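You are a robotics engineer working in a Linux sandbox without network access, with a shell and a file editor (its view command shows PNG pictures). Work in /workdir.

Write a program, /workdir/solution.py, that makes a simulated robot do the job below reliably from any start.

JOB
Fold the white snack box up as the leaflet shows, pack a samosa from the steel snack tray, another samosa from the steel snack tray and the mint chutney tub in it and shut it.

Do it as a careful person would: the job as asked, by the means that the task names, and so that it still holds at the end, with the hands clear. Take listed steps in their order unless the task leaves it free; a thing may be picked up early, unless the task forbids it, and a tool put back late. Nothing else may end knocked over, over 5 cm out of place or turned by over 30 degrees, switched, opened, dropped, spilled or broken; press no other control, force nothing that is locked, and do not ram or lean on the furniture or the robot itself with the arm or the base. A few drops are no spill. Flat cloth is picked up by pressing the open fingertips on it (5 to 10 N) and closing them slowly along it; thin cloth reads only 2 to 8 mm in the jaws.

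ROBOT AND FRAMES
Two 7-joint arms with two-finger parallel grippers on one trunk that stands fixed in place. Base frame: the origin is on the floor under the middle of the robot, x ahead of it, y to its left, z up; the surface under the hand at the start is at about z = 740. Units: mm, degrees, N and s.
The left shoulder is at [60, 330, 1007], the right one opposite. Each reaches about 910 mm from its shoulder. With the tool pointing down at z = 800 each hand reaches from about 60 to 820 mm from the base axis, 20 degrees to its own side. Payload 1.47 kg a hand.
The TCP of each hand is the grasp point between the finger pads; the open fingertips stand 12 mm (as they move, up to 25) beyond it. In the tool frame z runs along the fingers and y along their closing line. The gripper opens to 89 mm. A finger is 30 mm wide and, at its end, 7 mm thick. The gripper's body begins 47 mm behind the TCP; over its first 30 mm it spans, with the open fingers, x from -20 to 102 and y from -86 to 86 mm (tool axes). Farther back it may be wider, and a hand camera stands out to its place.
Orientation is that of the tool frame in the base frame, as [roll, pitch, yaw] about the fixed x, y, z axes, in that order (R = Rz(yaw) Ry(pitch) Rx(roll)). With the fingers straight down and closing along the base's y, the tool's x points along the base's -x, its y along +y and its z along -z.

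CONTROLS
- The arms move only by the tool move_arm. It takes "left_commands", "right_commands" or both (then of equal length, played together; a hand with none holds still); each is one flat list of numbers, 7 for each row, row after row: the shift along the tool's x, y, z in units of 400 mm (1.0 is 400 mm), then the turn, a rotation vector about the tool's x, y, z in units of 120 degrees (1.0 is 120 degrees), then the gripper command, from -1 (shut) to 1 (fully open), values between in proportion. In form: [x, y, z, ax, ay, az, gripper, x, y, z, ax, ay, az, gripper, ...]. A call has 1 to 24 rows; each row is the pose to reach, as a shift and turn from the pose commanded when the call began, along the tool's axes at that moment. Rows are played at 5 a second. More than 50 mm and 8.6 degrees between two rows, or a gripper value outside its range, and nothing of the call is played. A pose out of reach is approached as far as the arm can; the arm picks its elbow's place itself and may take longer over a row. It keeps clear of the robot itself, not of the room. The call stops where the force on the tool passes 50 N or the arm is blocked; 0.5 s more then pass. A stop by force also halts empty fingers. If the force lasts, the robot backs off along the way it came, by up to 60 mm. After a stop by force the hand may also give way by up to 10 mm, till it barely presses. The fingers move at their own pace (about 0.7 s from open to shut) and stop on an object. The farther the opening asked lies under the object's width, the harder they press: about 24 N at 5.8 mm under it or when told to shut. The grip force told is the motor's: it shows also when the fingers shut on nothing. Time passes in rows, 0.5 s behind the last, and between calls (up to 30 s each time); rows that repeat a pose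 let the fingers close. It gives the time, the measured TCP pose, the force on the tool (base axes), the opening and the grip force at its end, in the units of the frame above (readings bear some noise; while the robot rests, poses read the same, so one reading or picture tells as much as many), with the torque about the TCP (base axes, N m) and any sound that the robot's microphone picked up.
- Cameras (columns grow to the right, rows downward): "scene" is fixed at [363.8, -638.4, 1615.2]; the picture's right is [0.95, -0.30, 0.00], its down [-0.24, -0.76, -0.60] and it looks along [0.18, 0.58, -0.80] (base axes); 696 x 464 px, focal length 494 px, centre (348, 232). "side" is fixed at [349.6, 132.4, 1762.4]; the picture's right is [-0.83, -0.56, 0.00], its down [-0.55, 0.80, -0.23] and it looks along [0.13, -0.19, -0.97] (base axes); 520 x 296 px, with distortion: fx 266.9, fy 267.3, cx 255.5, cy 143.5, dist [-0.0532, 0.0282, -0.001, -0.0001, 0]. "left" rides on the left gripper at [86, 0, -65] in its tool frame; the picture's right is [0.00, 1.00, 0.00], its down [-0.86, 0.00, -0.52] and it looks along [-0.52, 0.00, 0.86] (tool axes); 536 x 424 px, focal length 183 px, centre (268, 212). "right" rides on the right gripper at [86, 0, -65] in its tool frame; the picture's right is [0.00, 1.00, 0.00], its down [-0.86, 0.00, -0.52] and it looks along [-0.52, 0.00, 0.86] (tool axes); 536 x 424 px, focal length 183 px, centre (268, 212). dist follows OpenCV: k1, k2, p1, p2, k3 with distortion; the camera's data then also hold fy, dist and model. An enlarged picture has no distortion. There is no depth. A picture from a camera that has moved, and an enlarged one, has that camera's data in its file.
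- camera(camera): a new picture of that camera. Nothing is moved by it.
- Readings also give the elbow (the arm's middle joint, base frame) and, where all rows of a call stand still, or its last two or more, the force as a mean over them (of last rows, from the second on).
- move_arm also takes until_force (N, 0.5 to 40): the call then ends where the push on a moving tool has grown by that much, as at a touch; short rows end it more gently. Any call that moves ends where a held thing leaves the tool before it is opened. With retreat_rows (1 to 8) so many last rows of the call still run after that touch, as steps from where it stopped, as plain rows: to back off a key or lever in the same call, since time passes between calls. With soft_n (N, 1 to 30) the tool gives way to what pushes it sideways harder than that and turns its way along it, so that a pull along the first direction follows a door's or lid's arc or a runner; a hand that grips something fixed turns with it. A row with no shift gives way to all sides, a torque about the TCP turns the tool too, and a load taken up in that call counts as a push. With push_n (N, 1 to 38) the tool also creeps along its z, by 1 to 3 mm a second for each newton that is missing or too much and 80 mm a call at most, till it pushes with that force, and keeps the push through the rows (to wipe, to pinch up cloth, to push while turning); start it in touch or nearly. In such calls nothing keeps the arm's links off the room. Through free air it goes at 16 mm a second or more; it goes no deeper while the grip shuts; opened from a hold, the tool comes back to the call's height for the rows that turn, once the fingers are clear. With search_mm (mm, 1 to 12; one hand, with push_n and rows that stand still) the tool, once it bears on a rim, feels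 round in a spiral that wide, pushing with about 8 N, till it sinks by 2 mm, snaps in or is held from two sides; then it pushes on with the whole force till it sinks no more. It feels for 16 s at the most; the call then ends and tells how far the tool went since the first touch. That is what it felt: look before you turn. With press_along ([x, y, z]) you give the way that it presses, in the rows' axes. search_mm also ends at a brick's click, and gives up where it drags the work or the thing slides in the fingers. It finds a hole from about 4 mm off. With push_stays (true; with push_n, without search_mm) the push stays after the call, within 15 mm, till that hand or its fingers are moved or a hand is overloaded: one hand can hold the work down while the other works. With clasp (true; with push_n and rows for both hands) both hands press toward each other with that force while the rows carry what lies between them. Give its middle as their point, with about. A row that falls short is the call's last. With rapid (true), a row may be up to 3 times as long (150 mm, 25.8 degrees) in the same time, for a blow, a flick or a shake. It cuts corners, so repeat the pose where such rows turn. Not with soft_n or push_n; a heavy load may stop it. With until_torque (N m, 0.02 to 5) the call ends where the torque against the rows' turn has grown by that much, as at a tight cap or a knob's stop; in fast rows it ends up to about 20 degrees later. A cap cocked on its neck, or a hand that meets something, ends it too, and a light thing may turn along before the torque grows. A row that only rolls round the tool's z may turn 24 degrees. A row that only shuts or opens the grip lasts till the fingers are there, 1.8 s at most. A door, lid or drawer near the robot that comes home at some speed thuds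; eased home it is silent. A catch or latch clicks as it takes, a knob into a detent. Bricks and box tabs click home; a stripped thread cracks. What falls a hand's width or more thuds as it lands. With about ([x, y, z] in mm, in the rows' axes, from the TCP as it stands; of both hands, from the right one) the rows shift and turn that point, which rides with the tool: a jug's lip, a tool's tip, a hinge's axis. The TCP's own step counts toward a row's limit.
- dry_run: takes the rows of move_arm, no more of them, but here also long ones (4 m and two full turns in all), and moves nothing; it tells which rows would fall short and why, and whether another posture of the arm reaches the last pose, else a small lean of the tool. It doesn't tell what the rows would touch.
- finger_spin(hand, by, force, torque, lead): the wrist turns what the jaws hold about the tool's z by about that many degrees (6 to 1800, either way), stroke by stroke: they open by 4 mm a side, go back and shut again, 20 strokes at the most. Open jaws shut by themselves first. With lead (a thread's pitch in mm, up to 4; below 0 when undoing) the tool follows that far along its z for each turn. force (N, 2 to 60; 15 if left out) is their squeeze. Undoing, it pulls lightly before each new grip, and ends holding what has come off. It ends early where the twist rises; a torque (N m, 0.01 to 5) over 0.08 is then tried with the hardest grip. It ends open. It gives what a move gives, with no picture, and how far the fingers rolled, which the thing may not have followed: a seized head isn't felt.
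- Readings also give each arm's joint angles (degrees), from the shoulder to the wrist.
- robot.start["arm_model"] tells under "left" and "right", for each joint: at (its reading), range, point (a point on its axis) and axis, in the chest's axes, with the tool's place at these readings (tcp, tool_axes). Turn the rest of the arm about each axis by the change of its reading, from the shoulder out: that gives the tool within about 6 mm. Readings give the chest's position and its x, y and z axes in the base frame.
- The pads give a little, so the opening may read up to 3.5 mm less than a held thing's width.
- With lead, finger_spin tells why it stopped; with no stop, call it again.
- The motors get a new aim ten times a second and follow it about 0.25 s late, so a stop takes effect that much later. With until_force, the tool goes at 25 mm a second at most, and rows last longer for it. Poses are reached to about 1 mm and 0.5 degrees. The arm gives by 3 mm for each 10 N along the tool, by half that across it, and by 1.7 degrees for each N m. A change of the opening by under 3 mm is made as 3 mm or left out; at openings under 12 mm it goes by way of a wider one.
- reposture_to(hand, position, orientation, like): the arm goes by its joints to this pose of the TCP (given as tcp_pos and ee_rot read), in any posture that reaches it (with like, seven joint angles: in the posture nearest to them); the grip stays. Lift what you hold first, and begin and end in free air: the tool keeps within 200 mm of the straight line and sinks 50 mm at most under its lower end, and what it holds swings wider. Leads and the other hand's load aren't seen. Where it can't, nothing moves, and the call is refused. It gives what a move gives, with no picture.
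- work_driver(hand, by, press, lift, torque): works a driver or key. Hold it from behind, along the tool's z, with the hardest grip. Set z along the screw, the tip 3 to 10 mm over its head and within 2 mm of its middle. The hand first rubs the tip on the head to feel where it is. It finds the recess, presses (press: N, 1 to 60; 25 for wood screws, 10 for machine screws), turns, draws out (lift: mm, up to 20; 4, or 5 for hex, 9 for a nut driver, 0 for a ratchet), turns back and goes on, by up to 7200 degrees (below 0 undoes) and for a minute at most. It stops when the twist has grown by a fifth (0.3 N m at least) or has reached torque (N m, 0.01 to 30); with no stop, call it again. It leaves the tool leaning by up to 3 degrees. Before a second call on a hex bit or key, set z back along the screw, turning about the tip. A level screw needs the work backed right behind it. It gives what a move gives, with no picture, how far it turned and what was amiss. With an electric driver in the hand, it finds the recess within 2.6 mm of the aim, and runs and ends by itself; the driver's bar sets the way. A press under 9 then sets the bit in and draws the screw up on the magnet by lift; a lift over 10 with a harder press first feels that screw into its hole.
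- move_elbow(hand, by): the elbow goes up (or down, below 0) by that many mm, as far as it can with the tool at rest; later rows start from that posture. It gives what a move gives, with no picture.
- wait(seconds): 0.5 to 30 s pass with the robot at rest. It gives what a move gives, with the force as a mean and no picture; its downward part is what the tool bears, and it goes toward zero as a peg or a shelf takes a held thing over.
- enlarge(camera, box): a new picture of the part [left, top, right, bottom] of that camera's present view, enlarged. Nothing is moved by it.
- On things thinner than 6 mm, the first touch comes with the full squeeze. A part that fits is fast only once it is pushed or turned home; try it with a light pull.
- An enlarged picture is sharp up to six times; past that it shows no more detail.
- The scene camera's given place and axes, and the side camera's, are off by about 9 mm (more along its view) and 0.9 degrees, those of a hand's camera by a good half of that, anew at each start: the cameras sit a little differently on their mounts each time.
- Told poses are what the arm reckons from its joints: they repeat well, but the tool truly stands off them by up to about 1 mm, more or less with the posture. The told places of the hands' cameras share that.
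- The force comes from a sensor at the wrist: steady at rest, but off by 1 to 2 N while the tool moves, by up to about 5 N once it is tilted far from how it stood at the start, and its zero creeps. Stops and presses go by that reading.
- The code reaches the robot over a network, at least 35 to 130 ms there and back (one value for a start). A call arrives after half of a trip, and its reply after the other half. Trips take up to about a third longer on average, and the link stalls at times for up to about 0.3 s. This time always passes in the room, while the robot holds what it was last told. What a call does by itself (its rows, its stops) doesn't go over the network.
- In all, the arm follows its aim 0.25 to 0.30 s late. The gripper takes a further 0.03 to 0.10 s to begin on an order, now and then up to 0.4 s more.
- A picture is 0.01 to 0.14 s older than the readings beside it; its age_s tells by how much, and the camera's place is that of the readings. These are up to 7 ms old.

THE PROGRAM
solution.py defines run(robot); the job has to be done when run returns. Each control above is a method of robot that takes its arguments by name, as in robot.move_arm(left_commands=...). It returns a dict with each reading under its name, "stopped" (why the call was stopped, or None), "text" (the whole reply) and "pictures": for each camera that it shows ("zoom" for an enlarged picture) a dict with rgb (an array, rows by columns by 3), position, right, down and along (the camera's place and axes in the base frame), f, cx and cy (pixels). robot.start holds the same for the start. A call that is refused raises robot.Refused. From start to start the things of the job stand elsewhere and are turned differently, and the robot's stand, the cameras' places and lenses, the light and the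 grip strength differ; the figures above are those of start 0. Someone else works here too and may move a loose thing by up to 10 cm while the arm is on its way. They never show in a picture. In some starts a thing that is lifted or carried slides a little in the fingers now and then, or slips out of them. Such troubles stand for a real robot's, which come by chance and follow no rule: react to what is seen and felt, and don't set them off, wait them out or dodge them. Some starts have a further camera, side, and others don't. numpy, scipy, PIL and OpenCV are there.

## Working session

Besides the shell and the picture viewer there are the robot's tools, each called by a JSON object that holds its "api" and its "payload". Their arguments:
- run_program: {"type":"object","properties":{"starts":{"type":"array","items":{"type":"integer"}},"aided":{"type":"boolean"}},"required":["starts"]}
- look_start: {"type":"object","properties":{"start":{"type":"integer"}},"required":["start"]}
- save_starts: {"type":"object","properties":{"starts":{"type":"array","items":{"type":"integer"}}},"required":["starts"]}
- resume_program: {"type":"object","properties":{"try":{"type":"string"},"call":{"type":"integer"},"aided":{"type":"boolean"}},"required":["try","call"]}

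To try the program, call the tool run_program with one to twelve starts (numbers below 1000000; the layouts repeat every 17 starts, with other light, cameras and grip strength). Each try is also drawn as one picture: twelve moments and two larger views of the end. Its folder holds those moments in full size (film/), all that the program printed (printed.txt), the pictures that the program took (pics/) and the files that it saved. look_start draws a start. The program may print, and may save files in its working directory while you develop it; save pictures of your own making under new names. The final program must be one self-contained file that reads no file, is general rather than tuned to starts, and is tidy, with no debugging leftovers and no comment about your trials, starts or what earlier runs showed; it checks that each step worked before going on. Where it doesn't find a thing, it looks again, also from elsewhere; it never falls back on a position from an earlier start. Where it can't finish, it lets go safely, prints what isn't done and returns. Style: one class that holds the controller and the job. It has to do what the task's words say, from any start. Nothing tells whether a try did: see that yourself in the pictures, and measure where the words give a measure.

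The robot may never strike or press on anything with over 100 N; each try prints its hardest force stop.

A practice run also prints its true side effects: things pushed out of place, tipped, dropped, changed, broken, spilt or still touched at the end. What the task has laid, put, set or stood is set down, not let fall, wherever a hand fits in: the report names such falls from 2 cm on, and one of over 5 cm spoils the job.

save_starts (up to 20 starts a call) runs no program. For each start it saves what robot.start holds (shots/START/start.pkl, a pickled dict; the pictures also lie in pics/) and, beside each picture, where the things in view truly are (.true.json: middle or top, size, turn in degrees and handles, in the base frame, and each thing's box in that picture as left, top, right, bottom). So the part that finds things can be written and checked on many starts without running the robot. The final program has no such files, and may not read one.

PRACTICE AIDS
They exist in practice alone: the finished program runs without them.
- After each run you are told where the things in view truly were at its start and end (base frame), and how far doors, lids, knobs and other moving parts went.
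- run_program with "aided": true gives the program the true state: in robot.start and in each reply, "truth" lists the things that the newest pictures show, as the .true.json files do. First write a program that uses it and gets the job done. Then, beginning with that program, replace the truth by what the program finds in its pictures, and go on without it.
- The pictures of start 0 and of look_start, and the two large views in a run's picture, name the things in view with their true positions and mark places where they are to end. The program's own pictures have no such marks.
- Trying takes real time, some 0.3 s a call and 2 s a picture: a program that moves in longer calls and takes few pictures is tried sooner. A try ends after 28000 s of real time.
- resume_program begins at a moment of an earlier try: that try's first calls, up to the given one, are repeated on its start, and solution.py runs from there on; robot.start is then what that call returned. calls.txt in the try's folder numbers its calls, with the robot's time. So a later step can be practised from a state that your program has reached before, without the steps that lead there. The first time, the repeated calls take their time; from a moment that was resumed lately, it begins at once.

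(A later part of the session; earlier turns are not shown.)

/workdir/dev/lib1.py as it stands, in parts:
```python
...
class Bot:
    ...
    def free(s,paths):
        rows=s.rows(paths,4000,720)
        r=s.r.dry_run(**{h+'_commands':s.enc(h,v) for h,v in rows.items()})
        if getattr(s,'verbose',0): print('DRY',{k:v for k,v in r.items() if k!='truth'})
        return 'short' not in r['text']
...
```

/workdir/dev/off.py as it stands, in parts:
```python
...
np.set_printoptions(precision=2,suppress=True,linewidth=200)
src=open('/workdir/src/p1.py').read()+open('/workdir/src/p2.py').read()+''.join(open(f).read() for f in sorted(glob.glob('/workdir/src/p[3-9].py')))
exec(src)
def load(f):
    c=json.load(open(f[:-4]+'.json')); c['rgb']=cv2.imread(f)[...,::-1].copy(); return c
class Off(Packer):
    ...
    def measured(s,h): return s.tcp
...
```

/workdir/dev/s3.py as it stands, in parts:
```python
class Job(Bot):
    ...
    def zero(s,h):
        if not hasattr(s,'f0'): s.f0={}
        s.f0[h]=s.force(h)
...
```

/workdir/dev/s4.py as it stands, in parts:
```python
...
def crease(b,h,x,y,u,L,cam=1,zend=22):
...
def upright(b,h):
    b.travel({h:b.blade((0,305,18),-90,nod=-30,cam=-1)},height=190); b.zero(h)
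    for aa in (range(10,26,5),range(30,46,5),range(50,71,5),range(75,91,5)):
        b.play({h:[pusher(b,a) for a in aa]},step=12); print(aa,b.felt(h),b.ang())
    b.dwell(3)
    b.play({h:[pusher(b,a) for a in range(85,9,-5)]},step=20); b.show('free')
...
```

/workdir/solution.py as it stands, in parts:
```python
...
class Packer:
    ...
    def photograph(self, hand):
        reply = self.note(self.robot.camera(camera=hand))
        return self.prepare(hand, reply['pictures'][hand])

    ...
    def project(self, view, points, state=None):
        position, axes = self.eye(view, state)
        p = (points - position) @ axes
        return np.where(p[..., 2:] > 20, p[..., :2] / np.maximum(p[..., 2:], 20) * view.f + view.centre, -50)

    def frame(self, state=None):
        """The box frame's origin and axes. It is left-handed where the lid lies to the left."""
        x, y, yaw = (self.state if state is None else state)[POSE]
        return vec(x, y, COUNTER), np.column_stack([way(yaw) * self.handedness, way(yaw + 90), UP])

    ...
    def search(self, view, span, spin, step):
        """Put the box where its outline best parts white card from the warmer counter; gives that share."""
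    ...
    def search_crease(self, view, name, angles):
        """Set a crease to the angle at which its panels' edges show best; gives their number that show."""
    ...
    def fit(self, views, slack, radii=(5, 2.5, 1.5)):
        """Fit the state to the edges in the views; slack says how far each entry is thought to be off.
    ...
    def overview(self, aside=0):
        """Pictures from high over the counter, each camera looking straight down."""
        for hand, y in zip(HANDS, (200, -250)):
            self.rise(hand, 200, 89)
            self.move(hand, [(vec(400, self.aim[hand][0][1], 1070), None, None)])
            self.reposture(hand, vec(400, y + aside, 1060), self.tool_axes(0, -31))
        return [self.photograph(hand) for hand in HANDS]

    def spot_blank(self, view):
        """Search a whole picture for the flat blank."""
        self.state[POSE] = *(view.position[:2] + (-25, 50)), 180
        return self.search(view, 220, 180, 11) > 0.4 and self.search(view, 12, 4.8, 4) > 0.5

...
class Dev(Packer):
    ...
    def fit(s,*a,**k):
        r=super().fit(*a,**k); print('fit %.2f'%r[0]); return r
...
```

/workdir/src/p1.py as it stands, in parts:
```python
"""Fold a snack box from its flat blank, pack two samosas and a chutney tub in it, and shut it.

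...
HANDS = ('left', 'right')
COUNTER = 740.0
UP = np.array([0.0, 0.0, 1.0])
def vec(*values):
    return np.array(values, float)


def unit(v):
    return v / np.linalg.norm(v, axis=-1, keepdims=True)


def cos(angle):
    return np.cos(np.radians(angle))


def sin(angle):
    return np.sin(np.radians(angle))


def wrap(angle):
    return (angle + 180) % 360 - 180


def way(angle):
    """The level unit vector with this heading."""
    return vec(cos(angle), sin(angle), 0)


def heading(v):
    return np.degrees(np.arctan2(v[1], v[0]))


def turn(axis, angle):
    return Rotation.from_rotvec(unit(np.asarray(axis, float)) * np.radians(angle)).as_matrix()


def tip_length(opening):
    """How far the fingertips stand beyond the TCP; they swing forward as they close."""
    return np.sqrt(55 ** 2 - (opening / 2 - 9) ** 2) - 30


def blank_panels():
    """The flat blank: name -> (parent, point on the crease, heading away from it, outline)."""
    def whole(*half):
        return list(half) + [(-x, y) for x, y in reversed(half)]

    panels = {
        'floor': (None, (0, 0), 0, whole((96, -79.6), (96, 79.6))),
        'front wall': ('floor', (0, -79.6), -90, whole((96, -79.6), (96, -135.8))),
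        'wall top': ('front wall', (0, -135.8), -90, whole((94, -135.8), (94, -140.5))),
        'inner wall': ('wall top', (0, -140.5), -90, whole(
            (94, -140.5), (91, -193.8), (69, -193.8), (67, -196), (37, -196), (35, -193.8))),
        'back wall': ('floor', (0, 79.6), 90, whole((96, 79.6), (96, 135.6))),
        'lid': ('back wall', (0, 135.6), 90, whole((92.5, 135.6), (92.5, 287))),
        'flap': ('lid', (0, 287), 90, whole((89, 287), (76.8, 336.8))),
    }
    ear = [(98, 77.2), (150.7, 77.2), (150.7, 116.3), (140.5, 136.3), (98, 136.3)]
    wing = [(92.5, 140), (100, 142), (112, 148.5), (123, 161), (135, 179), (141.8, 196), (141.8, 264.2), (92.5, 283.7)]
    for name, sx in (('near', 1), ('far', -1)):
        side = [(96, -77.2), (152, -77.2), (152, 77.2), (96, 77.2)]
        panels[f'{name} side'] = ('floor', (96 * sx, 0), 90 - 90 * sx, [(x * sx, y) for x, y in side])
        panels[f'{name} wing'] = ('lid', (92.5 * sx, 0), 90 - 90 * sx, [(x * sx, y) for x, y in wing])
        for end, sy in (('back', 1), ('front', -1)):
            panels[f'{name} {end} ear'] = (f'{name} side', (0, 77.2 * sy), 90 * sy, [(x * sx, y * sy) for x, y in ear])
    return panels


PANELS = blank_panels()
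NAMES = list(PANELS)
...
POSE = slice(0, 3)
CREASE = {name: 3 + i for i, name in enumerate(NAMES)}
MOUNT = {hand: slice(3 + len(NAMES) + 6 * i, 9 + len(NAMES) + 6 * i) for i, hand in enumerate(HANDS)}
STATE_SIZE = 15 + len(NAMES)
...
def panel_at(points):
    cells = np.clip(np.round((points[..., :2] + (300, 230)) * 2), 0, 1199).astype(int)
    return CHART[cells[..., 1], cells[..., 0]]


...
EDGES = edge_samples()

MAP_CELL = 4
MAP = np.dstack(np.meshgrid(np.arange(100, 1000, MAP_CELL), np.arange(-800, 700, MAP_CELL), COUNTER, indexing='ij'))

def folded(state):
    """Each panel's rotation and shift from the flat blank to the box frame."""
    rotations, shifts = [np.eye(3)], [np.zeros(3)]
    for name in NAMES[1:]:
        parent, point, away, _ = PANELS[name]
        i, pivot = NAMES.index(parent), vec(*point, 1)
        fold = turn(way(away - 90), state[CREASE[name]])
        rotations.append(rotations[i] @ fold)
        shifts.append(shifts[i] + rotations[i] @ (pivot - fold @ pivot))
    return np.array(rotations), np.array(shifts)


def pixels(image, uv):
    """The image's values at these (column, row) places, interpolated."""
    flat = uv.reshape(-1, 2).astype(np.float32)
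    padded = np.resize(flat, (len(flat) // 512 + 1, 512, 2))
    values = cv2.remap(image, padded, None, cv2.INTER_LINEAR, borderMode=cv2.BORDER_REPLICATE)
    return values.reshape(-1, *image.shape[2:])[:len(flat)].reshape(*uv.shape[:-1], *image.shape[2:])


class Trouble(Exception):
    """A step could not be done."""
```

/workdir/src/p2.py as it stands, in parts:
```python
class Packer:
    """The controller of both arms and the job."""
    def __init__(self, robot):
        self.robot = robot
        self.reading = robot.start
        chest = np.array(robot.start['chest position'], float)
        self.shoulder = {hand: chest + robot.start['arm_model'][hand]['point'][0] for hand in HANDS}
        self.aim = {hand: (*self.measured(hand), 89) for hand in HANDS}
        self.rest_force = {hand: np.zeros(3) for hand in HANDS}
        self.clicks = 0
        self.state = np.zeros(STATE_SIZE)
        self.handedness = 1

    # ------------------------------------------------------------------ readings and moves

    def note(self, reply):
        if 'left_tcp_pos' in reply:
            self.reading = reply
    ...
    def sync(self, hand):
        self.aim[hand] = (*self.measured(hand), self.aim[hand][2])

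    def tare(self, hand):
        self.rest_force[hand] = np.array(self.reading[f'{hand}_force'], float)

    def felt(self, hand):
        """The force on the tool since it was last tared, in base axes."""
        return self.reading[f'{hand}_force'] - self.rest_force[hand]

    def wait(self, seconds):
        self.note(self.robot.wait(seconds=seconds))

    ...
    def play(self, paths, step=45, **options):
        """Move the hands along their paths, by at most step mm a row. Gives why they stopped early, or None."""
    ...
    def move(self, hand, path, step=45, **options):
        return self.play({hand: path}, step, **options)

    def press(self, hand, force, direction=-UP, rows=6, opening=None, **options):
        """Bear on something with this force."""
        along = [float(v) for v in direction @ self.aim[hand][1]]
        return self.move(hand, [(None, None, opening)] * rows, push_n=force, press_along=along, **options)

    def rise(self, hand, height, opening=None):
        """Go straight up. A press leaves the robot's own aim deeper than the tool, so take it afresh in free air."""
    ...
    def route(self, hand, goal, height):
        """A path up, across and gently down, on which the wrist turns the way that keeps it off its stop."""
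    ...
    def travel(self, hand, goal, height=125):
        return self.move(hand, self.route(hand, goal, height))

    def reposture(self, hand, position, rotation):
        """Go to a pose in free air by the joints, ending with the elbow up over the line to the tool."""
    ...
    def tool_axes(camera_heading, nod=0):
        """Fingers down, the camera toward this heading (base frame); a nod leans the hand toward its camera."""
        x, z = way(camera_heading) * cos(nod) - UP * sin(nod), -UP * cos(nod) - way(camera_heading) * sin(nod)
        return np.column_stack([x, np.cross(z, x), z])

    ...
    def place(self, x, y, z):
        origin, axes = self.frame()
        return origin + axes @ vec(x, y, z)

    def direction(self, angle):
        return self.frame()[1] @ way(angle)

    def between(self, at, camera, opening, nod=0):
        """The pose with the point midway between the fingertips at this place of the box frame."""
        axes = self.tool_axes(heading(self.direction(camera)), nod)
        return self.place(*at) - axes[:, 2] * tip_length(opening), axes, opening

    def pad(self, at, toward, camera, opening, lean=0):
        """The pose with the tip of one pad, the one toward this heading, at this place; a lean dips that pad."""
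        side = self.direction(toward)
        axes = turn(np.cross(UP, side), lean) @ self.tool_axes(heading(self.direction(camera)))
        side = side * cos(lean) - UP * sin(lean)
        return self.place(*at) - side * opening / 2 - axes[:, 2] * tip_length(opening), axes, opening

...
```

View /workdir/v/a.png

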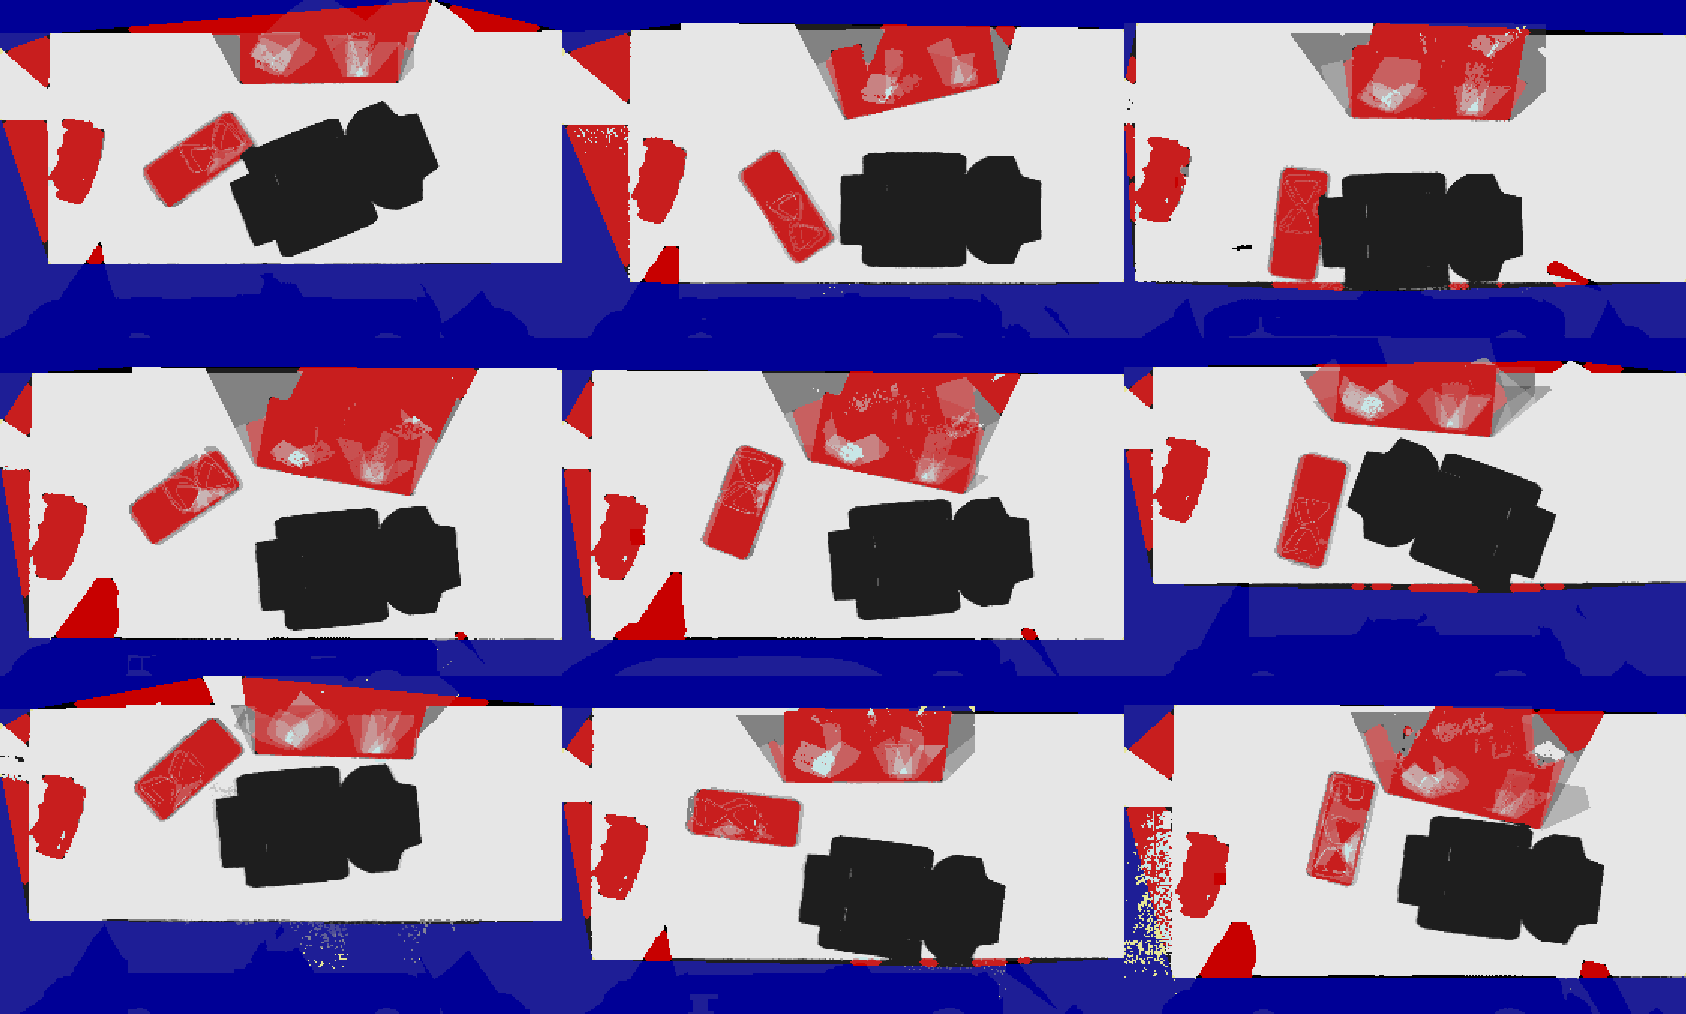

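```bash
cd /workdir; grep -h "side top\|side free" runs/04[0-9]*/printed.txt runs/03[6-9]*/printed.txt | cut -c1-150 | tail -16; grep -H "at(72,y,29)" runs/04[0-6]*/solution.py | cut -c1-200 | grep dwell; grep -h "^over\|^free ||" runs/05[4-9]*/printed.txt runs/06[0-3]*/printed.txt | cut -c1-190 | tail -14; grep -h "^ear" runs/046*/printed.txt runs/045*/printed.txt| cut -c1-150; cut -c1-200 runs/047*/printed.txt; cut -c1-200 runs/053*/printed.txt
```

```text
side top [ 6.5 -0.2  3.6] || NBE:-27 NFE:-27 NS:149 @412,-141,741 y173 t0
side free || NBE:-11 NFE:-11 NS:86 @412,-141,741 y173 t0
side top [-6.3  1.5  3. ] || FBE:-22 FFE:-22 FS:147 NBE:-11 NFE:-11 NS:86 @410,-140,741 y173 t0
side free || FBE:-8 FFE:-8 FS:85 NBE:-11 NFE:-11 NS:86 @410,-140,741 y173 t0
side top [ 5.  -0.5  4.1] || NBE:-71 NFE:-71 NS:161 @413,-140,741 y173 t0
side free || NBE:-38 NFE:-38 NS:93 @413,-140,741 y173 t0
side top [-5.9  1.4  5.3] || FBE:-51 FFE:-51 FS:156 NBE:-38 NFE:-38 NS:93 @407,-141,741 y171 t0
side free || FBE:-22 FFE:-22 FS:90 NBE:-38 NFE:-38 NS:93 @407,-141,741 y171 t0
side top [1.7 0.3 0.2] || NS:134 @411,-141,741 y173 t0
side free || NS:78 @411,-141,741 y173 t0
side top [-1.9  0.3  1.1] || FS:138 NS:78 @410,-140,741 y172 t0
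side free || FS:80 NS:78 @410,-140,741 y172 t0
runs/042_start8/solution.py:        s.play({h:[at(110,y,36),at(96,y,33),at(72,y,29),at(62,y,19)]},step=7); s.dwell(5); print('side top',s.felt(h),s.ang())
runs/043_start8/solution.py:        s.play({h:[at(110,y,36),at(96,y,33),at(72,y,29),at(62,y,19)]},step=7); s.dwell(5); print('side top',s.felt(h),s.ang())
runs/044_start8/solution.py:        s.play({h:[at(110,y,36),at(96,y,33),at(72,y,29),at(62,y,19)]},step=7); s.dwell(5); print('side top',s.felt(h),s.ang())
runs/045_start8/solution.py:        s.play({h:[at(110,y,36),at(96,y,33),at(72,y,29),at(62,y,19)]},step=7); s.dwell(5); print('side top',s.felt(h),s.ang())
runs/046_start8/solution.py:        s.play({h:[at(110,y,36),at(96,y,33),at(72,y,29),at(63,y,20),at(58,y,12)]},step=7); s.dwell(5); print('side top',s.felt(h),s.ang())
over [1.4 0.  0.9] || front:90 inn:92 FBE:88 FLW:102 FS:90 flap:102 NBE:88 NLW:152 NS:91 top:88 @408,-143,741 y172 t0
free || front:90 inn:92 FBE:88 FLW:102 FS:90 flap:102 NBE:88 NLW:102 NS:91 top:88 @408,-143,741 y172 t0
over [0.1 1.3 0.9] || front:90 inn:91 FBE:88 FS:90 flap:151 NBE:88 NS:91 top:88 @407,-143,741 y171 t0
free || front:90 inn:91 FBE:88 FS:90 flap:87 NBE:88 NS:91 top:88 @407,-143,741 y171 t0
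over [-0.9  0.3  1.1] || front:90 inn:91 FBE:88 FLW:152 FS:90 flap:87 NBE:88 NS:91 top:88 @407,-143,741 y171 t0
free || front:90 inn:91 FBE:88 FLW:88 FS:90 flap:87 NBE:88 NS:91 top:88 @407,-143,741 y171 t0
over [1.8 0.6 1. ] || front:90 inn:91 FBE:88 FLW:88 FS:90 flap:87 NBE:88 NLW:152 NS:91 top:88 @408,-143,741 y172 t0
free || front:90 inn:92 FBE:88 FLW:88 FS:90 flap:87 NBE:88 NLW:88 NS:91 top:88 @408,-143,741 y172 t0
over [-0.1  1.1  0.8] || front:90 inn:91 FBE:88 FS:90 flap:150 NBE:88 NS:91 top:88 @407,-143,741 y171 t0
free || front:90 inn:91 FBE:88 FS:90 flap:87 NBE:88 NS:91 top:88 @407,-143,741 y171 t0
over [ 0.2 -0.7  1.6] || front:90 inn:91 FBE:88 FLW:163 FS:90 flap:87 NBE:88 NS:91 top:88 @407,-143,741 y171 t0
free || front:90 inn:91 FBE:88 FLW:94 FS:90 flap:87 NBE:88 NS:91 top:88 @407,-143,741 y171 t0
over [-0.1  0.4  2. ] || inn:91 FBE:88 FLW:94 FS:90 flap:87 NBE:88 NLW:157 NS:91 top:88 @408,-143,741 y172 t0
free || inn:91 FBE:88 FLW:94 FS:90 flap:87 NBE:88 NLW:91 NS:91 top:88 @408,-143,741 y172 t0
ear 45 [-0.6  0.9  0.5] || FBE:53 FFE:-22 FS:91 NBE:-38 NFE:-38 NS:93 @407,-141,741 y171 t0
ear top [-0.2 -0.   0.3] || FBE:153 FFE:-22 FS:92 NBE:-38 NFE:-38 NS:93 @407,-141,741 y171 t0
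ear free || FBE:88 FFE:-22 FS:90 NBE:-38 NFE:-38 NS:93 @407,-141,741 y171 t0
ear 45 [ 0.6 -0.   0.2] || FBE:88 FFE:-22 FS:90 NBE:51 NFE:-38 NS:92 @407,-141,741 y171 t0
ear top [-0.2  0.2  0. ] || FBE:88 FFE:-22 FS:90 NBE:153 NFE:-38 NS:90 @407,-141,741 y171 t0
ear free || FBE:88 FFE:-22 FS:90 NBE:89 NFE:-38 NS:90 @407,-141,741 y171 t0
ear 45 [-1.2 -0.5 -0.3] || FBE:88 FFE:52 FS:91 NBE:89 NFE:-38 NS:90 @406,-139,741 y171 t0
ear top [-0.4  0.1  0.1] || FBE:88 FFE:153 FS:91 NBE:88 NFE:-38 NS:90 @406,-139,741 y171 t0
ear free || FBE:88 FFE:88 FS:90 NBE:88 NFE:-38 NS:90 @406,-139,741 y171 t0
ear 45 [ 1.2 -0.4 -0.3] || FBE:88 FFE:88 FS:90 NBE:88 NFE:52 NS:90 @406,-139,741 y171 t0
ear top [ 0.6 -0.1 -0.1] || FBE:88 FFE:88 FS:90 NBE:88 NFE:152 NS:89 @407,-139,741 y171 t0
ear free || FBE:88 FFE:88 FS:90 NBE:88 NFE:89 NS:91 @407,-139,741 y171 t0
ear 45 [-1.   0.3 -0.1] || FBE:54 FFE:-9 FS:89 NBE:-11 NFE:-11 NS:86 @410,-140,741 y173 t0
ear top [ 0.1 -0.3  0.3] || FBE:143 FFE:-9 FS:89 NBE:-11 NFE:-11 NS:86 @410,-141,741 y173 t0
ear free || FBE:83 FFE:-9 FS:86 NBE:-11 NFE:-11 NS:86 @410,-141,741 y173 t0
ear 45 [0.3 0.7 0.2] || FBE:83 FFE:-9 FS:86 NBE:54 NFE:-11 NS:90 @410,-141,741 y173 t0
ear top [-0.2 -0.1  0.1] || FBE:83 FFE:-9 FS:86 NBE:142 NFE:-11 NS:90 @410,-141,741 y173 t0
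ear free || FBE:83 FFE:-9 FS:86 NBE:82 NFE:-11 NS:87 @410,-141,741 y173 t0
ear 45 [-0.7 -0.4  0. ] || FBE:83 FFE:52 FS:89 NBE:82 NFE:-11 NS:87 @409,-139,741 y173 t0
ear top [0.3 0.2 0.1] || FBE:83 FFE:141 FS:91 NBE:82 NFE:-11 NS:87 @409,-139,741 y173 t0
ear free || FBE:83 FFE:82 FS:87 NBE:82 NFE:-11 NS:87 @409,-139,741 y173 t0
ear 45 [ 1.1 -0.4 -0.3] || FBE:83 FFE:82 FS:87 NBE:82 NFE:52 NS:90 @409,-139,741 y173 t0
ear top [ 0.1 -0.1 -0.2] || FBE:83 FFE:82 FS:87 NBE:82 NFE:141 NS:89 @409,-139,741 y173 t0
ear free || FBE:83 FFE:82 FS:87 NBE:82 NFE:81 NS:87 @409,-139,741 y173 t0
lift [-0.4 -6.   1.3] i-0.5 z0.7 [-0.  -8.3  0.7] || inn:6 FBE:88 FFE:88 FS:90 NBE:88 NFE:89 NS:91 top:6 @407,-140,741 y171 t0
60 [ 2.8 -6.6  8.6] || inn:53 FBE:88 FFE:88 FS:90 NBE:88 NFE:89 NS:91 top:10 @407,-140,741 y171 t0
lifted t190 | l [   7.7 -208.2   12.7] F[0.1 0.4 0.5] w16 | r [22.9 56.7  1.6] F[ 1.   3.3 24.6] w48 || inn:23 FBE:88 FFE:88 FS:90 NBE:88 NFE:89 NS:91 @407,-140,741 y171 t0
75 [-0.5 -2.4  0.6] || front:1 inn:63 FBE:88 FFE:88 FS:90 NBE:88 NFE:89 NS:91 top:12 @407,-140,741 y171 t0
(5, 90) [-0.9 -2.6 -0.1] || front:7 inn:78 FBE:88 FFE:88 FS:90 NBE:88 NFE:89 NS:91 top:12 @407,-140,741 y171 t0
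(40, 92) [-0.9 -2.1  0.2] || front:42 inn:81 FBE:88 FFE:88 FS:90 NBE:88 NFE:89 NS:91 top:11 @407,-140,741 y171 t0
(78, 92) [-0.5 -1.6  0.6] || front:79 inn:82 FBE:88 FFE:89 FS:90 NBE:88 NFE:89 NS:91 top:10 @407,-140,741 y171 t0
free t211 | l [   8.4 -162.2   74.7] F[ 0.1  0.  -0.1] w16 | r [22.8 56.5  1.6] F[ 0.9  3.  24.8] w48 || front:42 inn:46 FBE:88 FFE:88 FS:90 NBE:88 NFE:89 NS:91 top:2 @407,-140,741 y171 t0
touch [ 0.4 -0.4  0. ] || front:47 inn:49 FBE:88 FFE:88 FS:90 NBE:88 NFE:89 NS:91 top:2 @407,-140,741 y171 t0
(60, 75) [-0.2 -0.6  0.5] 0.0 || front:65 inn:62 FBE:88 FFE:89 FS:90 NBE:88 NFE:89 NS:91 top:4 @407,-140,741 y171 t0
(75, 92) [-0.2 -0.6  2.1] 0.4 || front:78 inn:79 FBE:88 FFE:89 FS:90 NBE:88 NFE:89 NS:91 top:8 @407,-140,741 y171 t0
(85, 100) [ 0.6 -0.2  2.3] 0.2 || front:90 inn:90 FBE:88 FFE:90 FS:90 NBE:88 NFE:90 NS:91 top:10 @407,-140,741 y171 t0
(90, 110) [ 0.3 -0.7  2. ] 0.6 || front:90 inn:99 FBE:88 FFE:90 FS:90 NBE:88 NFE:90 NS:91 top:10 @407,-140,741 y171 t0
(90, 125) [0.1 0.1 1.7] 0.1 || front:90 inn:114 FBE:88 FFE:90 FS:90 NBE:88 NFE:90 NS:91 top:10 @407,-140,741 y171 t0
(90, 140) [-0.1 -0.1  3. ] 1.0 || front:88 inn:128 FBE:88 FFE:90 FS:90 NBE:88 NFE:90 NS:91 top:9 @407,-140,741 y171 t0
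(90, 155) [0.3 0.5 3.5] 0.9 || front:90 inn:143 FBE:88 FFE:90 FS:90 NBE:88 NFE:90 NS:91 top:9 @407,-140,741 y171 t0
(90, 170) [1.1 2.8 5.3] 5.9 || front:90 inn:138 FBE:88 FFE:90 FS:90 NBE:88 NFE:90 NS:91 top:23 @407,-140,741 y171 t0
pinch [ 1.  -0.5  7.5] 28.2 5.9 || front:90 inn:127 FBE:88 FFE:90 FS:90 NBE:88 NFE:90 NS:91 top:52 @407,-140,741 y171 t0
free t239 | l [  0.  -91.6  80.4] F[0.1 0.  0.3] w30 | r [22.8 55.2  1.5] F[ 0.8  2.4 24.1] w48 || front:51 inn:78 FBE:88 FFE:88 FS:90 NBE:88 NFE:89 NS:91 top:25 @407,-140,741 y171 t0
go t237 | l [  0.3 -80.2  24.9] F[2.5 0.4 4.7] w6 | r [22.8 54.9  1.8] F[ 0.9  2.3 24. ] w48 || front:90 inn:126 FBE:88 FFE:90 FS:90 NBE:88 NS:91 top:54 @407,-140,741 y171 t0
open [-1.7  1.  -4.8] [ -0.2 -70.3  22.6] 1.2 12.5 || front:90 inn:128 FBE:88 FFE:90 FS:90 NBE:88 NS:91 top:45 @407,-140,741 y171 t0
nod [-2.4 -1.6 -2.5] [ -0.7 -69.8  29.4] 1.1 12.5 || front:90 inn:129 FBE:88 FFE:90 FS:90 NBE:88 NS:91 top:43 @407,-140,741 y171 t0
touch [-1.  -0.5  0.2] [ -0.2 -70.6  19.4] 1.0 12.5 || front:90 inn:128 FBE:88 FFE:90 FS:90 NBE:88 NS:91 top:47 @407,-140,741 y171 t0
8 [ 0.4 -1.7  5.5] [ -0.2 -70.5  19. ] 0.1 12.5 || front:90 inn:128 FBE:88 FFE:90 FS:90 NBE:88 NS:91 top:47 @407,-140,741 y171 t0
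16 [ 2.1 -1.5 12.8] [  0.2 -69.8  17.9] 0.4 12.5 || front:90 inn:118 FBE:88 FFE:90 FS:90 NBE:88 NS:91 top:56 @407,-140,741 y171 t0
24 [ 4.6 -2.5 21.8] [  0.  -68.9  15.9] 0.1 12.5 || front:90 inn:101 FBE:88 FFE:90 FS:90 NBE:88 NS:91 top:74 @407,-140,741 y171 t0
30 [ 6.1 -4.  26.9] [  0.  -68.7  15.6] 0.0 12.5 || front:90 inn:101 FBE:88 FFE:90 FS:90 NBE:88 NS:91 top:74 @407,-140,741 y171 t0
pinch [ 7.5 -4.6 34.4] [  0.1 -74.1  15.2] 27.7 6.2 || front:90 inn:101 FBE:88 FFE:90 FS:90 NBE:88 NS:91 top:79 @407,-140,741 y171 t0
HEARD heard: click, click
pinch [ 9.2 -4.6 40.7] [ -0.5 -74.2  14.7] 27.9 6.2 || front:90 inn:92 FBE:88 FFE:90 FS:90 NBE:88 NS:91 top:89 @407,-140,741 y171 t0
free t255 | l [  1.8 -61.   76.5] F[-0.4 -2.7  1.6] w30 | r [22.8 54.9  1.8] F[ 0.8  2.2 24. ] w48 || front:90 inn:91 FBE:88 FFE:90 FS:90 NBE:88 NS:91 top:88 @407,-140,741 y171 t0
```

```bash
cd /workdir; grep -A4 "def hook" runs/047_start8/solution.py; cut -c1-210 runs/062*/printed.txt | sed -n '/grip/,$p' | sed 's/front:90 //; s/inn:9. //; s/top:88//' | cut -c1-150; cat runs/067_start3/calls.txt | head -5
```

```text
    def hook(s,a,k,r):
        e=lambda a: A(-cs(a),sn(a))
        top=np.interp(k,[0,30,90,165],[0,13,14,90])
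        return A(-79.6,1)+56.2*e(a)+4.7*e(a+top)+r*e(a+k)+e(a+k-90)
    def front(b,h):
1 3.6 s reposture_to
2 8.2 s reposture_to
3 8.4 s camera
4 11.8 s move_arm
5 12.0 s camera
```

```bash
cd /workdir; cut -c1-260 runs/063*/printed.txt | sed -n '/grip/,$p' | sed 's/front:90 //; s/inn:9. //; s/top:88//; s/[FN]BE:8. //g; s/| l .*||/||/' | cut -c1-130
```

```text
grip [ 0.2 -0.6 -0.2] 2.0 24.1 || FLW:95 FS:90 flap:86 NLW:91 NS:91  @406,-138,741 y172 t0
15 [ 0.6 -0.6 -1.7] || back:15 FLW:95 FS:90 lid:1 flap:86 NLW:91 NS:91  @406,-139,741 y172 t0
25 [ 1.2  0.6 -2.2] || back:24 FLW:95 FS:90 lid:1 flap:86 NLW:91 NS:91  @406,-139,741 y172 t0
35 [ 1.1  1.5 -1.6] || back:35 FLW:95 FS:90 flap:86 NLW:91 NS:91  @406,-139,741 y172 t0
45 [ 0.8  1.9 -0.8] || back:45 FLW:95 FS:90 flap:86 NLW:91 NS:91  @406,-139,741 y172 t0
55 [0.6 2.6 1.6] || back:56 FLW:95 FS:90 flap:86 NLW:91 NS:91  @406,-139,741 y172 t0
65 [0.6 1.7 1. ] || back:65 FLW:95 FS:90 flap:86 NLW:91 NS:91  @406,-139,741 y172 t0
down [-2.1  0.6  0.6] || back:22 FLW:95 FS:90 flap:86 NLW:91 NS:91  @406,-139,741 y172 t0
free t406 || back:22 FLW:94 FS:90 flap:86 NLW:91 NS:91  @406,-139,741 y172 t0
range(10, 26, 5) [-0.1  0.3 -0.1] || back:22 FLW:94 FS:90 flap:86 NLW:91 NS:91  @406,-139,741 y172 t0
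range(30, 46, 5) [ 0.1  0.3 -0.1] || back:22 FLW:94 FS:90 lid:3 flap:86 NLW:91 NS:91  @406,-139,741 y172 t0
range(50, 71, 5) [0.  0.6 0.2] || back:65 FLW:94 FS:90 lid:8 flap:86 NLW:91 NS:91  @406,-139,741 y172 t0
range(75, 91, 5) [ 0.2  0.4 -0.2] || back:85 FLW:94 FS:90 lid:8 flap:86 NLW:91 NS:91  @406,-139,741 y172 t0
free t427 || back:32 FLW:94 FS:90 flap:86 NLW:91 NS:91  @406,-139,741 y172 t0
130 [-0.   0.1  0.3] || back:90 FBE:90 FLW:94 FS:90 lid:38 flap:86 NBE:90 NLW:91 NS:91  @407,-135,741 y172 t0
140 [-0.3  0.4  0.7] || back:90 FBE:90 FLW:94 FS:90 lid:48 flap:86 NBE:90 NLW:91 NS:91  @407,-135,741 y172 t0
150 [0.3 1.2 1.2] || back:90 FBE:90 FLW:94 FS:90 lid:58 flap:87 NBE:90 NLW:91 NS:91  @407,-135,741 y172 t0
160 [0.3 0.5 0.7] || back:90 FBE:90 FLW:94 FS:90 lid:72 flap:106 NBE:90 NLW:91 NS:91  @407,-135,741 y172 t0
168 [1.  1.5 3.1] || back:90 FBE:90 FLW:94 FS:90 lid:82 flap:113 NBE:90 NLW:91 NS:91  @407,-135,741 y172 t0
168 [0.7 0.1 3.9] || back:90 FBE:90 FLW:94 FS:90 lid:92 flap:88 NBE:90 NLW:91 NS:91  @407,-135,741 y172 t0
5 [ 0.6 -0.4  2.9] [  8.  -27.1  57.2] || back:90 FBE:90 FLW:94 FS:90 lid:92 flap:88 NBE:90 NLW:91 NS:91  @407,-135,741 y172 t0
10 [3.2 1.9 9.8] [  7.9 -27.6  56.8] || back:90 FBE:90 FLW:94 FS:90 lid:92 flap:88 NBE:90 NLW:91 NS:91  @407,-135,741 y172 t0
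18 [ 4.1  2.3 15.7] [  7.2 -27.9  56.6] || back:90 FBE:90 FLW:94 FS:90 lid:92 flap:88 NBE:90 NLW:91 NS:91  @408,-134,741 y172 t0
free t464 || back:88 FBE:90 FLW:94 FS:90 lid:91 flap:88 NBE:90 NLW:91 NS:91  @406,-134,741 y172 t0
end t475 || back:88 FBE:90 FLW:94 FS:90 lid:91 flap:88 NBE:90 NLW:91 NS:91  @406,-134,741 y172 t0
```

```bash
cd /workdir; python3 - <<'E'
s=open('src/p1.py').read()
i=s.index('MAP_CELL = 4'); j=s.index('def folded(state):')
s=s[:i].rstrip('\n')+'\n\n\n'+s[j:]
s=s.replace('''class Trouble(Exception):''','''def signed_distance(mask):
    return ndimage.distance_transform_edt(mask) - ndimage.distance_transform_edt(~mask)


MAP_CELL = 4
MAP = np.dstack(np.meshgrid(np.arange(100, 1000, MAP_CELL), np.arange(-800, 700, MAP_CELL), COUNTER, indexing='ij'))


def stage_needs():
    """What each stage of the job asks of the place where the box lies, in the box frame.

    hold: which hand pins the card, at what y, with what force and lean.
    front, lid, packing: where that hand's wrist goes, as (x, y, the camera's heading).
    clear: circles (x, y, radius) that the fingers need free. firm: the same, where they bear on the counter.
    raises: the panels that no longer lie on the counter after it.
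    """
    on_floor, on_lid = (0, -55, -90), (0, 73, -90)
    ears = [(x, y) for x in (-125, 125) for y in (60, 160)]
    stages = {
        'sides': dict(
            hold=('front', -70, 24, 0), front=[on_floor], lid=[(167, 5, 180), (110, 5, 180), (-135, 35, 180)],
            clear=[(-174, 10, 24), (174, 10, 24)], firm=[(157, 5, 10)], raises=('side', ' ear')),
        'back ears': dict(
            hold=('front', -70, 24, 0), front=[on_floor], lid=[(x, y, 90) for x, y in ears],
            clear=[(-125, 150, 28), (125, 150, 28)]),
        'front ears': dict(
            hold=('lid', 70, 24, 0), front=[(x, -y, -90) for x, y in ears], lid=[(0, 55, 90)],
            clear=[(-125, -150, 28), (125, -150, 28)]),
        'front wall': dict(
            hold=('lid', 70, 24, 0), front=[(0, -210, -90), (0, -50, -90), (0, -30, 180), (170, -77, 180)], lid=[(0, 55, 90)],
            clear=[(0, -218, 26)], firm=[(0, -199, 12)], raises=('front wall', 'wall top', 'inner wall')),
        'flap': dict(
            hold=('front', 152, 30, 20), front=[on_lid], lid=[(0, 352, 90), (0, 255, 90)],
            clear=[(0, 360, 26)], firm=[(0, 342, 12)], raises=('flap',)),
        'far wing': dict(
            hold=('front', 152, 30, 20), front=[on_lid], lid=[(-130, 250, 180)], clear=[(-164, 250, 24)], raises=('far wing',)),
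        'near wing': dict(
            hold=('front', 152, 30, 20), front=[on_lid], lid=[(157, 250, 180), (100, 250, 180)],
            clear=[(164, 250, 24)], firm=[(147, 250, 10)], raises=('near wing',)),
        'back wall': dict(
            hold=('front', -60, 15, 0), front=[on_floor], lid=[(-92, 380, 90), (0, 440, 90), (-92, 30, 90)],
            clear=[(-92, 345, 35), (0, 330, 30), (0, 425, 35)]),
        'packing': dict(packing=[(-46, 14, 180), (46, 14, 180)]),
        'lid': dict(front=[(0, -170, -90), (0, -100, -90)], lid=[(0, 440, 90), (0, 10, 90)], clear=[(0, 330, 30), (0, 425, 35)]),
    }
    needs, lying = {}, list(NAMES)
    for stage, given in stages.items():
        corners = np.concatenate([PANELS[name][3] for name in lying])
        along = EDGES.point[EDGES.cut & np.isin(EDGES.panel, [NAMES.index(name) for name in lying])][::5, :2]
        card = np.unique(np.round(np.concatenate([corners, along]) / 6) * 6, axis=0)
        needs[stage] = SimpleNamespace(
            hold=given.get('hold'), card=np.column_stack([card, np.full(len(card), 4)]),
            **{key: np.array(given.get(key, []), float).reshape(-1, 3) for key in ('front', 'lid', 'packing', 'clear', 'firm')})
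        lying = [name for name in lying if not name.endswith(given.get('raises', ()))]
    return needs


NEEDS = stage_needs()

# Panels that are pried off the counter and bent past their angle, since card springs back: the place on the crease,
# how far along it the blade moves on, the panel's length, how far it is first bent, and the angles it may rest at.
FOLDS = {
    'near side': ((96, 5), 45, 56, 161, (87.5, 91.5)),
    'far side': ((-96, 5), 45, 56, 162, (87.5, 91.5)),
    'flap': ((0, 287), 0, 49.8, 146, (80, 89)),
    'far wing': ((-92.5, 250), 0, 49.3, 164, (92, 99)),
    'near wing': ((92.5, 250), 0, 49.3, 164, (92, 99)),
}
SPRING_BACK = 0.55
SLOTS = (('samosa', (46, 14)), ('samosa', (-46, 14)), ('chutney tub', (0, -24)))


class Trouble(Exception):''')
open('src/p1.py','w').write(s)

s=open('src/p2.py').read()
s=s.replace("""        self.handedness = 1
""","""        self.handedness = 1
        self.hands = {}
        self.tint = {}
        self.to_edge = self.to_things = self.supply = None
        self.holding = self.carrying = None
""")
open('src/p2.py','w').write(s)
E
cat > src/p4.py <<'E'

    def locate(self, view, creases=()):
        """Take the box's pose from a picture, and the angles of the creases that may have changed."""
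        slack = np.zeros(STATE_SIZE)
        slack[POSE] = 6, 6, 2
        slack[[i for i in CREASE.values() if abs(self.state[i]) > 3]] = 1.5
        slack[[CREASE[name] for name in creases]] = 5
        before = self.state.copy()
        for span, spin, step in ((12, 4.8, 4), (120, 48, 8)):
            self.state = before.copy()
            self.search(view, span, spin, step)
            if span > 12:
                self.search(view, 12, 4.8, 4)
            self.fit([view], slack)
            for name in creases:
                self.search_crease(view, name, np.arange(-48 if 'ear' in name else 0, 121, 3))
            if self.fit([view], slack)[0] > 0.55:
                return True
        self.state = before
        return False

    def angle(self, name):
        return self.state[CREASE[name]]

    def within_reach(self, hand, position):
        out = (position - self.shoulder[hand]) * (1, 1, 0)
        return position - out + unit(out) * np.clip(np.linalg.norm(out), 230, 690)

    def hover(self, hand, spot, camera=None, height=125):
        """Bring the open hand to this spot, its camera as near to that heading (box frame) as the wrist allows."""
        spot = self.within_reach(hand, spot)
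        out = heading(spot - self.shoulder[hand])
        twist = 0 if camera is None else np.clip(wrap(heading(self.direction(camera)) - out), -150, 150)
        self.move(hand, self.route(hand, (spot, self.tool_axes(out + twist), 89), height) + [(None, None, None)])

    def inspect(self, hand, y, *creases):
        """Look at the box from above this place on its middle line, and from higher up if that fails."""
        for x, z in ((0, 150), (40, 230)):
            self.hover(hand, self.place(x, y, z + 40 * (self.angle('back wall') > 10)), -90 if hand == self.hands['front'] else 90)
            if self.locate(self.photograph(hand), creases):
                break
        else:
            raise Trouble('the box was lost from sight')
        if self.holding and np.linalg.norm(self.in_box(self.measured(self.holding.hand)[0]) - self.holding.at) > 18:
            raise Trouble('the box has moved under the hand that holds it')

    # ------------------------------------------------------------------ seeing the counter and the snacks

    def overview(self, aside):
        """Pictures from high over the counter, each camera looking straight down."""
        for hand, y in zip(HANDS, (200, -250)):
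            self.rise(hand, 200, 89)
            self.move(hand, [(vec(400, self.aim[hand][0][1], 1070), None, None)])
            self.reposture(hand, vec(400, y + aside, 1060), self.tool_axes(0, -31))
        return [self.photograph(hand) for hand in HANDS]

    def spot_blank(self, view):
        """Search a whole picture for the flat blank."""
        self.state[POSE] = *(view.position[:2] + (-25, 50)), 180
        found = self.search(view, 220, 180, 11) > 0.42
        self.search(view, 12, 4.8, 4)
        return found

    def survey(self):
        """Find the blank, learn from it how the hand cameras sit, map the counter and find the snacks."""
        for aside in (0, 0, -120, 120):
            self.state[:] = 0
            views = self.overview(aside)
            if not any(self.spot_blank(view) for view in reversed(views)):
                continue
            self.handedness = 1 if cos(self.state[POSE][2]) < 0 else -1
            self.hands['front'], self.hands['lid'] = HANDS[::self.handedness]
            spots = {self.hands[role]: self.place(0, y, 190) for role, y in (('front', -120), ('lid', 180))}
            spots = {hand: self.within_reach(hand, spot) for hand, spot in spots.items()}
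            for twists in ((0, 0), (45, 90, 90), (0, -90, -90)):
                self.play({hand: [(spot, self.tool_axes(heading(spot - self.shoulder[hand]) + twist), 89) for twist in twists]
                           for hand, spot in spots.items()})
                views += [self.photograph(hand) for hand in HANDS]
            slack = np.zeros(STATE_SIZE)
            slack[POSE] = 20, 20, 5
            slack[MOUNT['left']] = slack[MOUNT['right']] = 5, 5, 8, 0.6, 0.6, 0.6
            if self.fit(views, slack, (12, 8, 5, 2.5, 1.5))[0] < 0.65:
                continue
            self.map_counter(views)
            snacks = max((self.snacks_in(view) for view in views), key=len)
            if snacks:
                self.supply = np.mean([snack.middle for snack in snacks], axis=0)
                self.hands['packing'] = min(HANDS, key=lambda hand: np.linalg.norm(self.supply - self.shoulder[hand]))
                return
        raise Trouble('the flat box and the snacks were not found')

    def from_above(self, view, points):
        """The picture's log colours at these points, and which of the points it shows from steeply above."""
        uv = self.project(view, points)
        steep = unit(self.eye(view)[0] - points)[..., 2] > 0.45
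        return pixels(view.log, uv), (pixels(view.clear, uv) > 0.99) & steep

    def hues(self, view, colour):
        """Warmth and greenness of log colours, with the white card as zero."""
        colour = colour - self.tint[view.hand][0]
        return colour @ (1, 0, -1), colour @ (-0.5, 1, -0.5)

    def like_counter(self, view, colour):
        (warmth, green), (usual_warmth, usual_green) = (self.hues(view, c) for c in (colour, self.tint[view.hand][1]))
        return (warmth > 0.55 * usual_warmth) & (warmth < 2.6 * usual_warmth) & (abs(green - usual_green) < 0.07)

    def map_counter(self, views):
        """Map how far each spot of the counter is from its edge, and from the things that stand on it."""
        card = panel_at(self.in_box(MAP)) >= 0
        inside = signed_distance(card) * MAP_CELL
        seen = [self.from_above(view, MAP) for view in views]
        for hand in HANDS:
            self.tint[hand] = [
                np.median(np.concatenate([colour[shown & zone] for view, (colour, shown) in zip(views, seen) if view.hand == hand]), axis=0)
                for zone in (inside > 12, (inside < -10) & (inside > -60))]
        votes = sum(shown & self.like_counter(view, colour) & (colour[..., 1] > self.tint[view.hand][1][1] - 0.9)
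                    for view, (colour, shown) in zip(views, seen))
        looks = sum(shown for _, shown in seen)
        bare = ndimage.binary_opening(votes > 0.4 * looks, iterations=2)
        labels = ndimage.label(bare | (inside > -9))[0]
        bare &= labels == np.median(labels[card])

        def hulls(*masks):
            filled = np.zeros(card.shape, np.uint8)
            for mask in masks:
                cv2.fillConvexPoly(filled, cv2.convexHull(np.argwhere(mask)[:, ::-1].astype(np.int32)), 1)
            return filled > 0

        self.to_edge = signed_distance(hulls(bare)) * MAP_CELL
        labels, count = ndimage.label(ndimage.binary_opening((self.to_edge > 10) & (looks > 0) & ~bare & (inside < -4.5), iterations=2))
        self.to_things = signed_distance(~hulls(*(labels == i + 1 for i in range(count)))) * MAP_CELL

    def snacks_in(self, view):
        """The samosas (golden triangles) and tubs (round green labels) in a picture, with their outlines on the counter."""
        eye = self.eye(view)[0]
        cell = (eye[2] - COUNTER) / 230
        steps = np.arange(-280, 281) * cell
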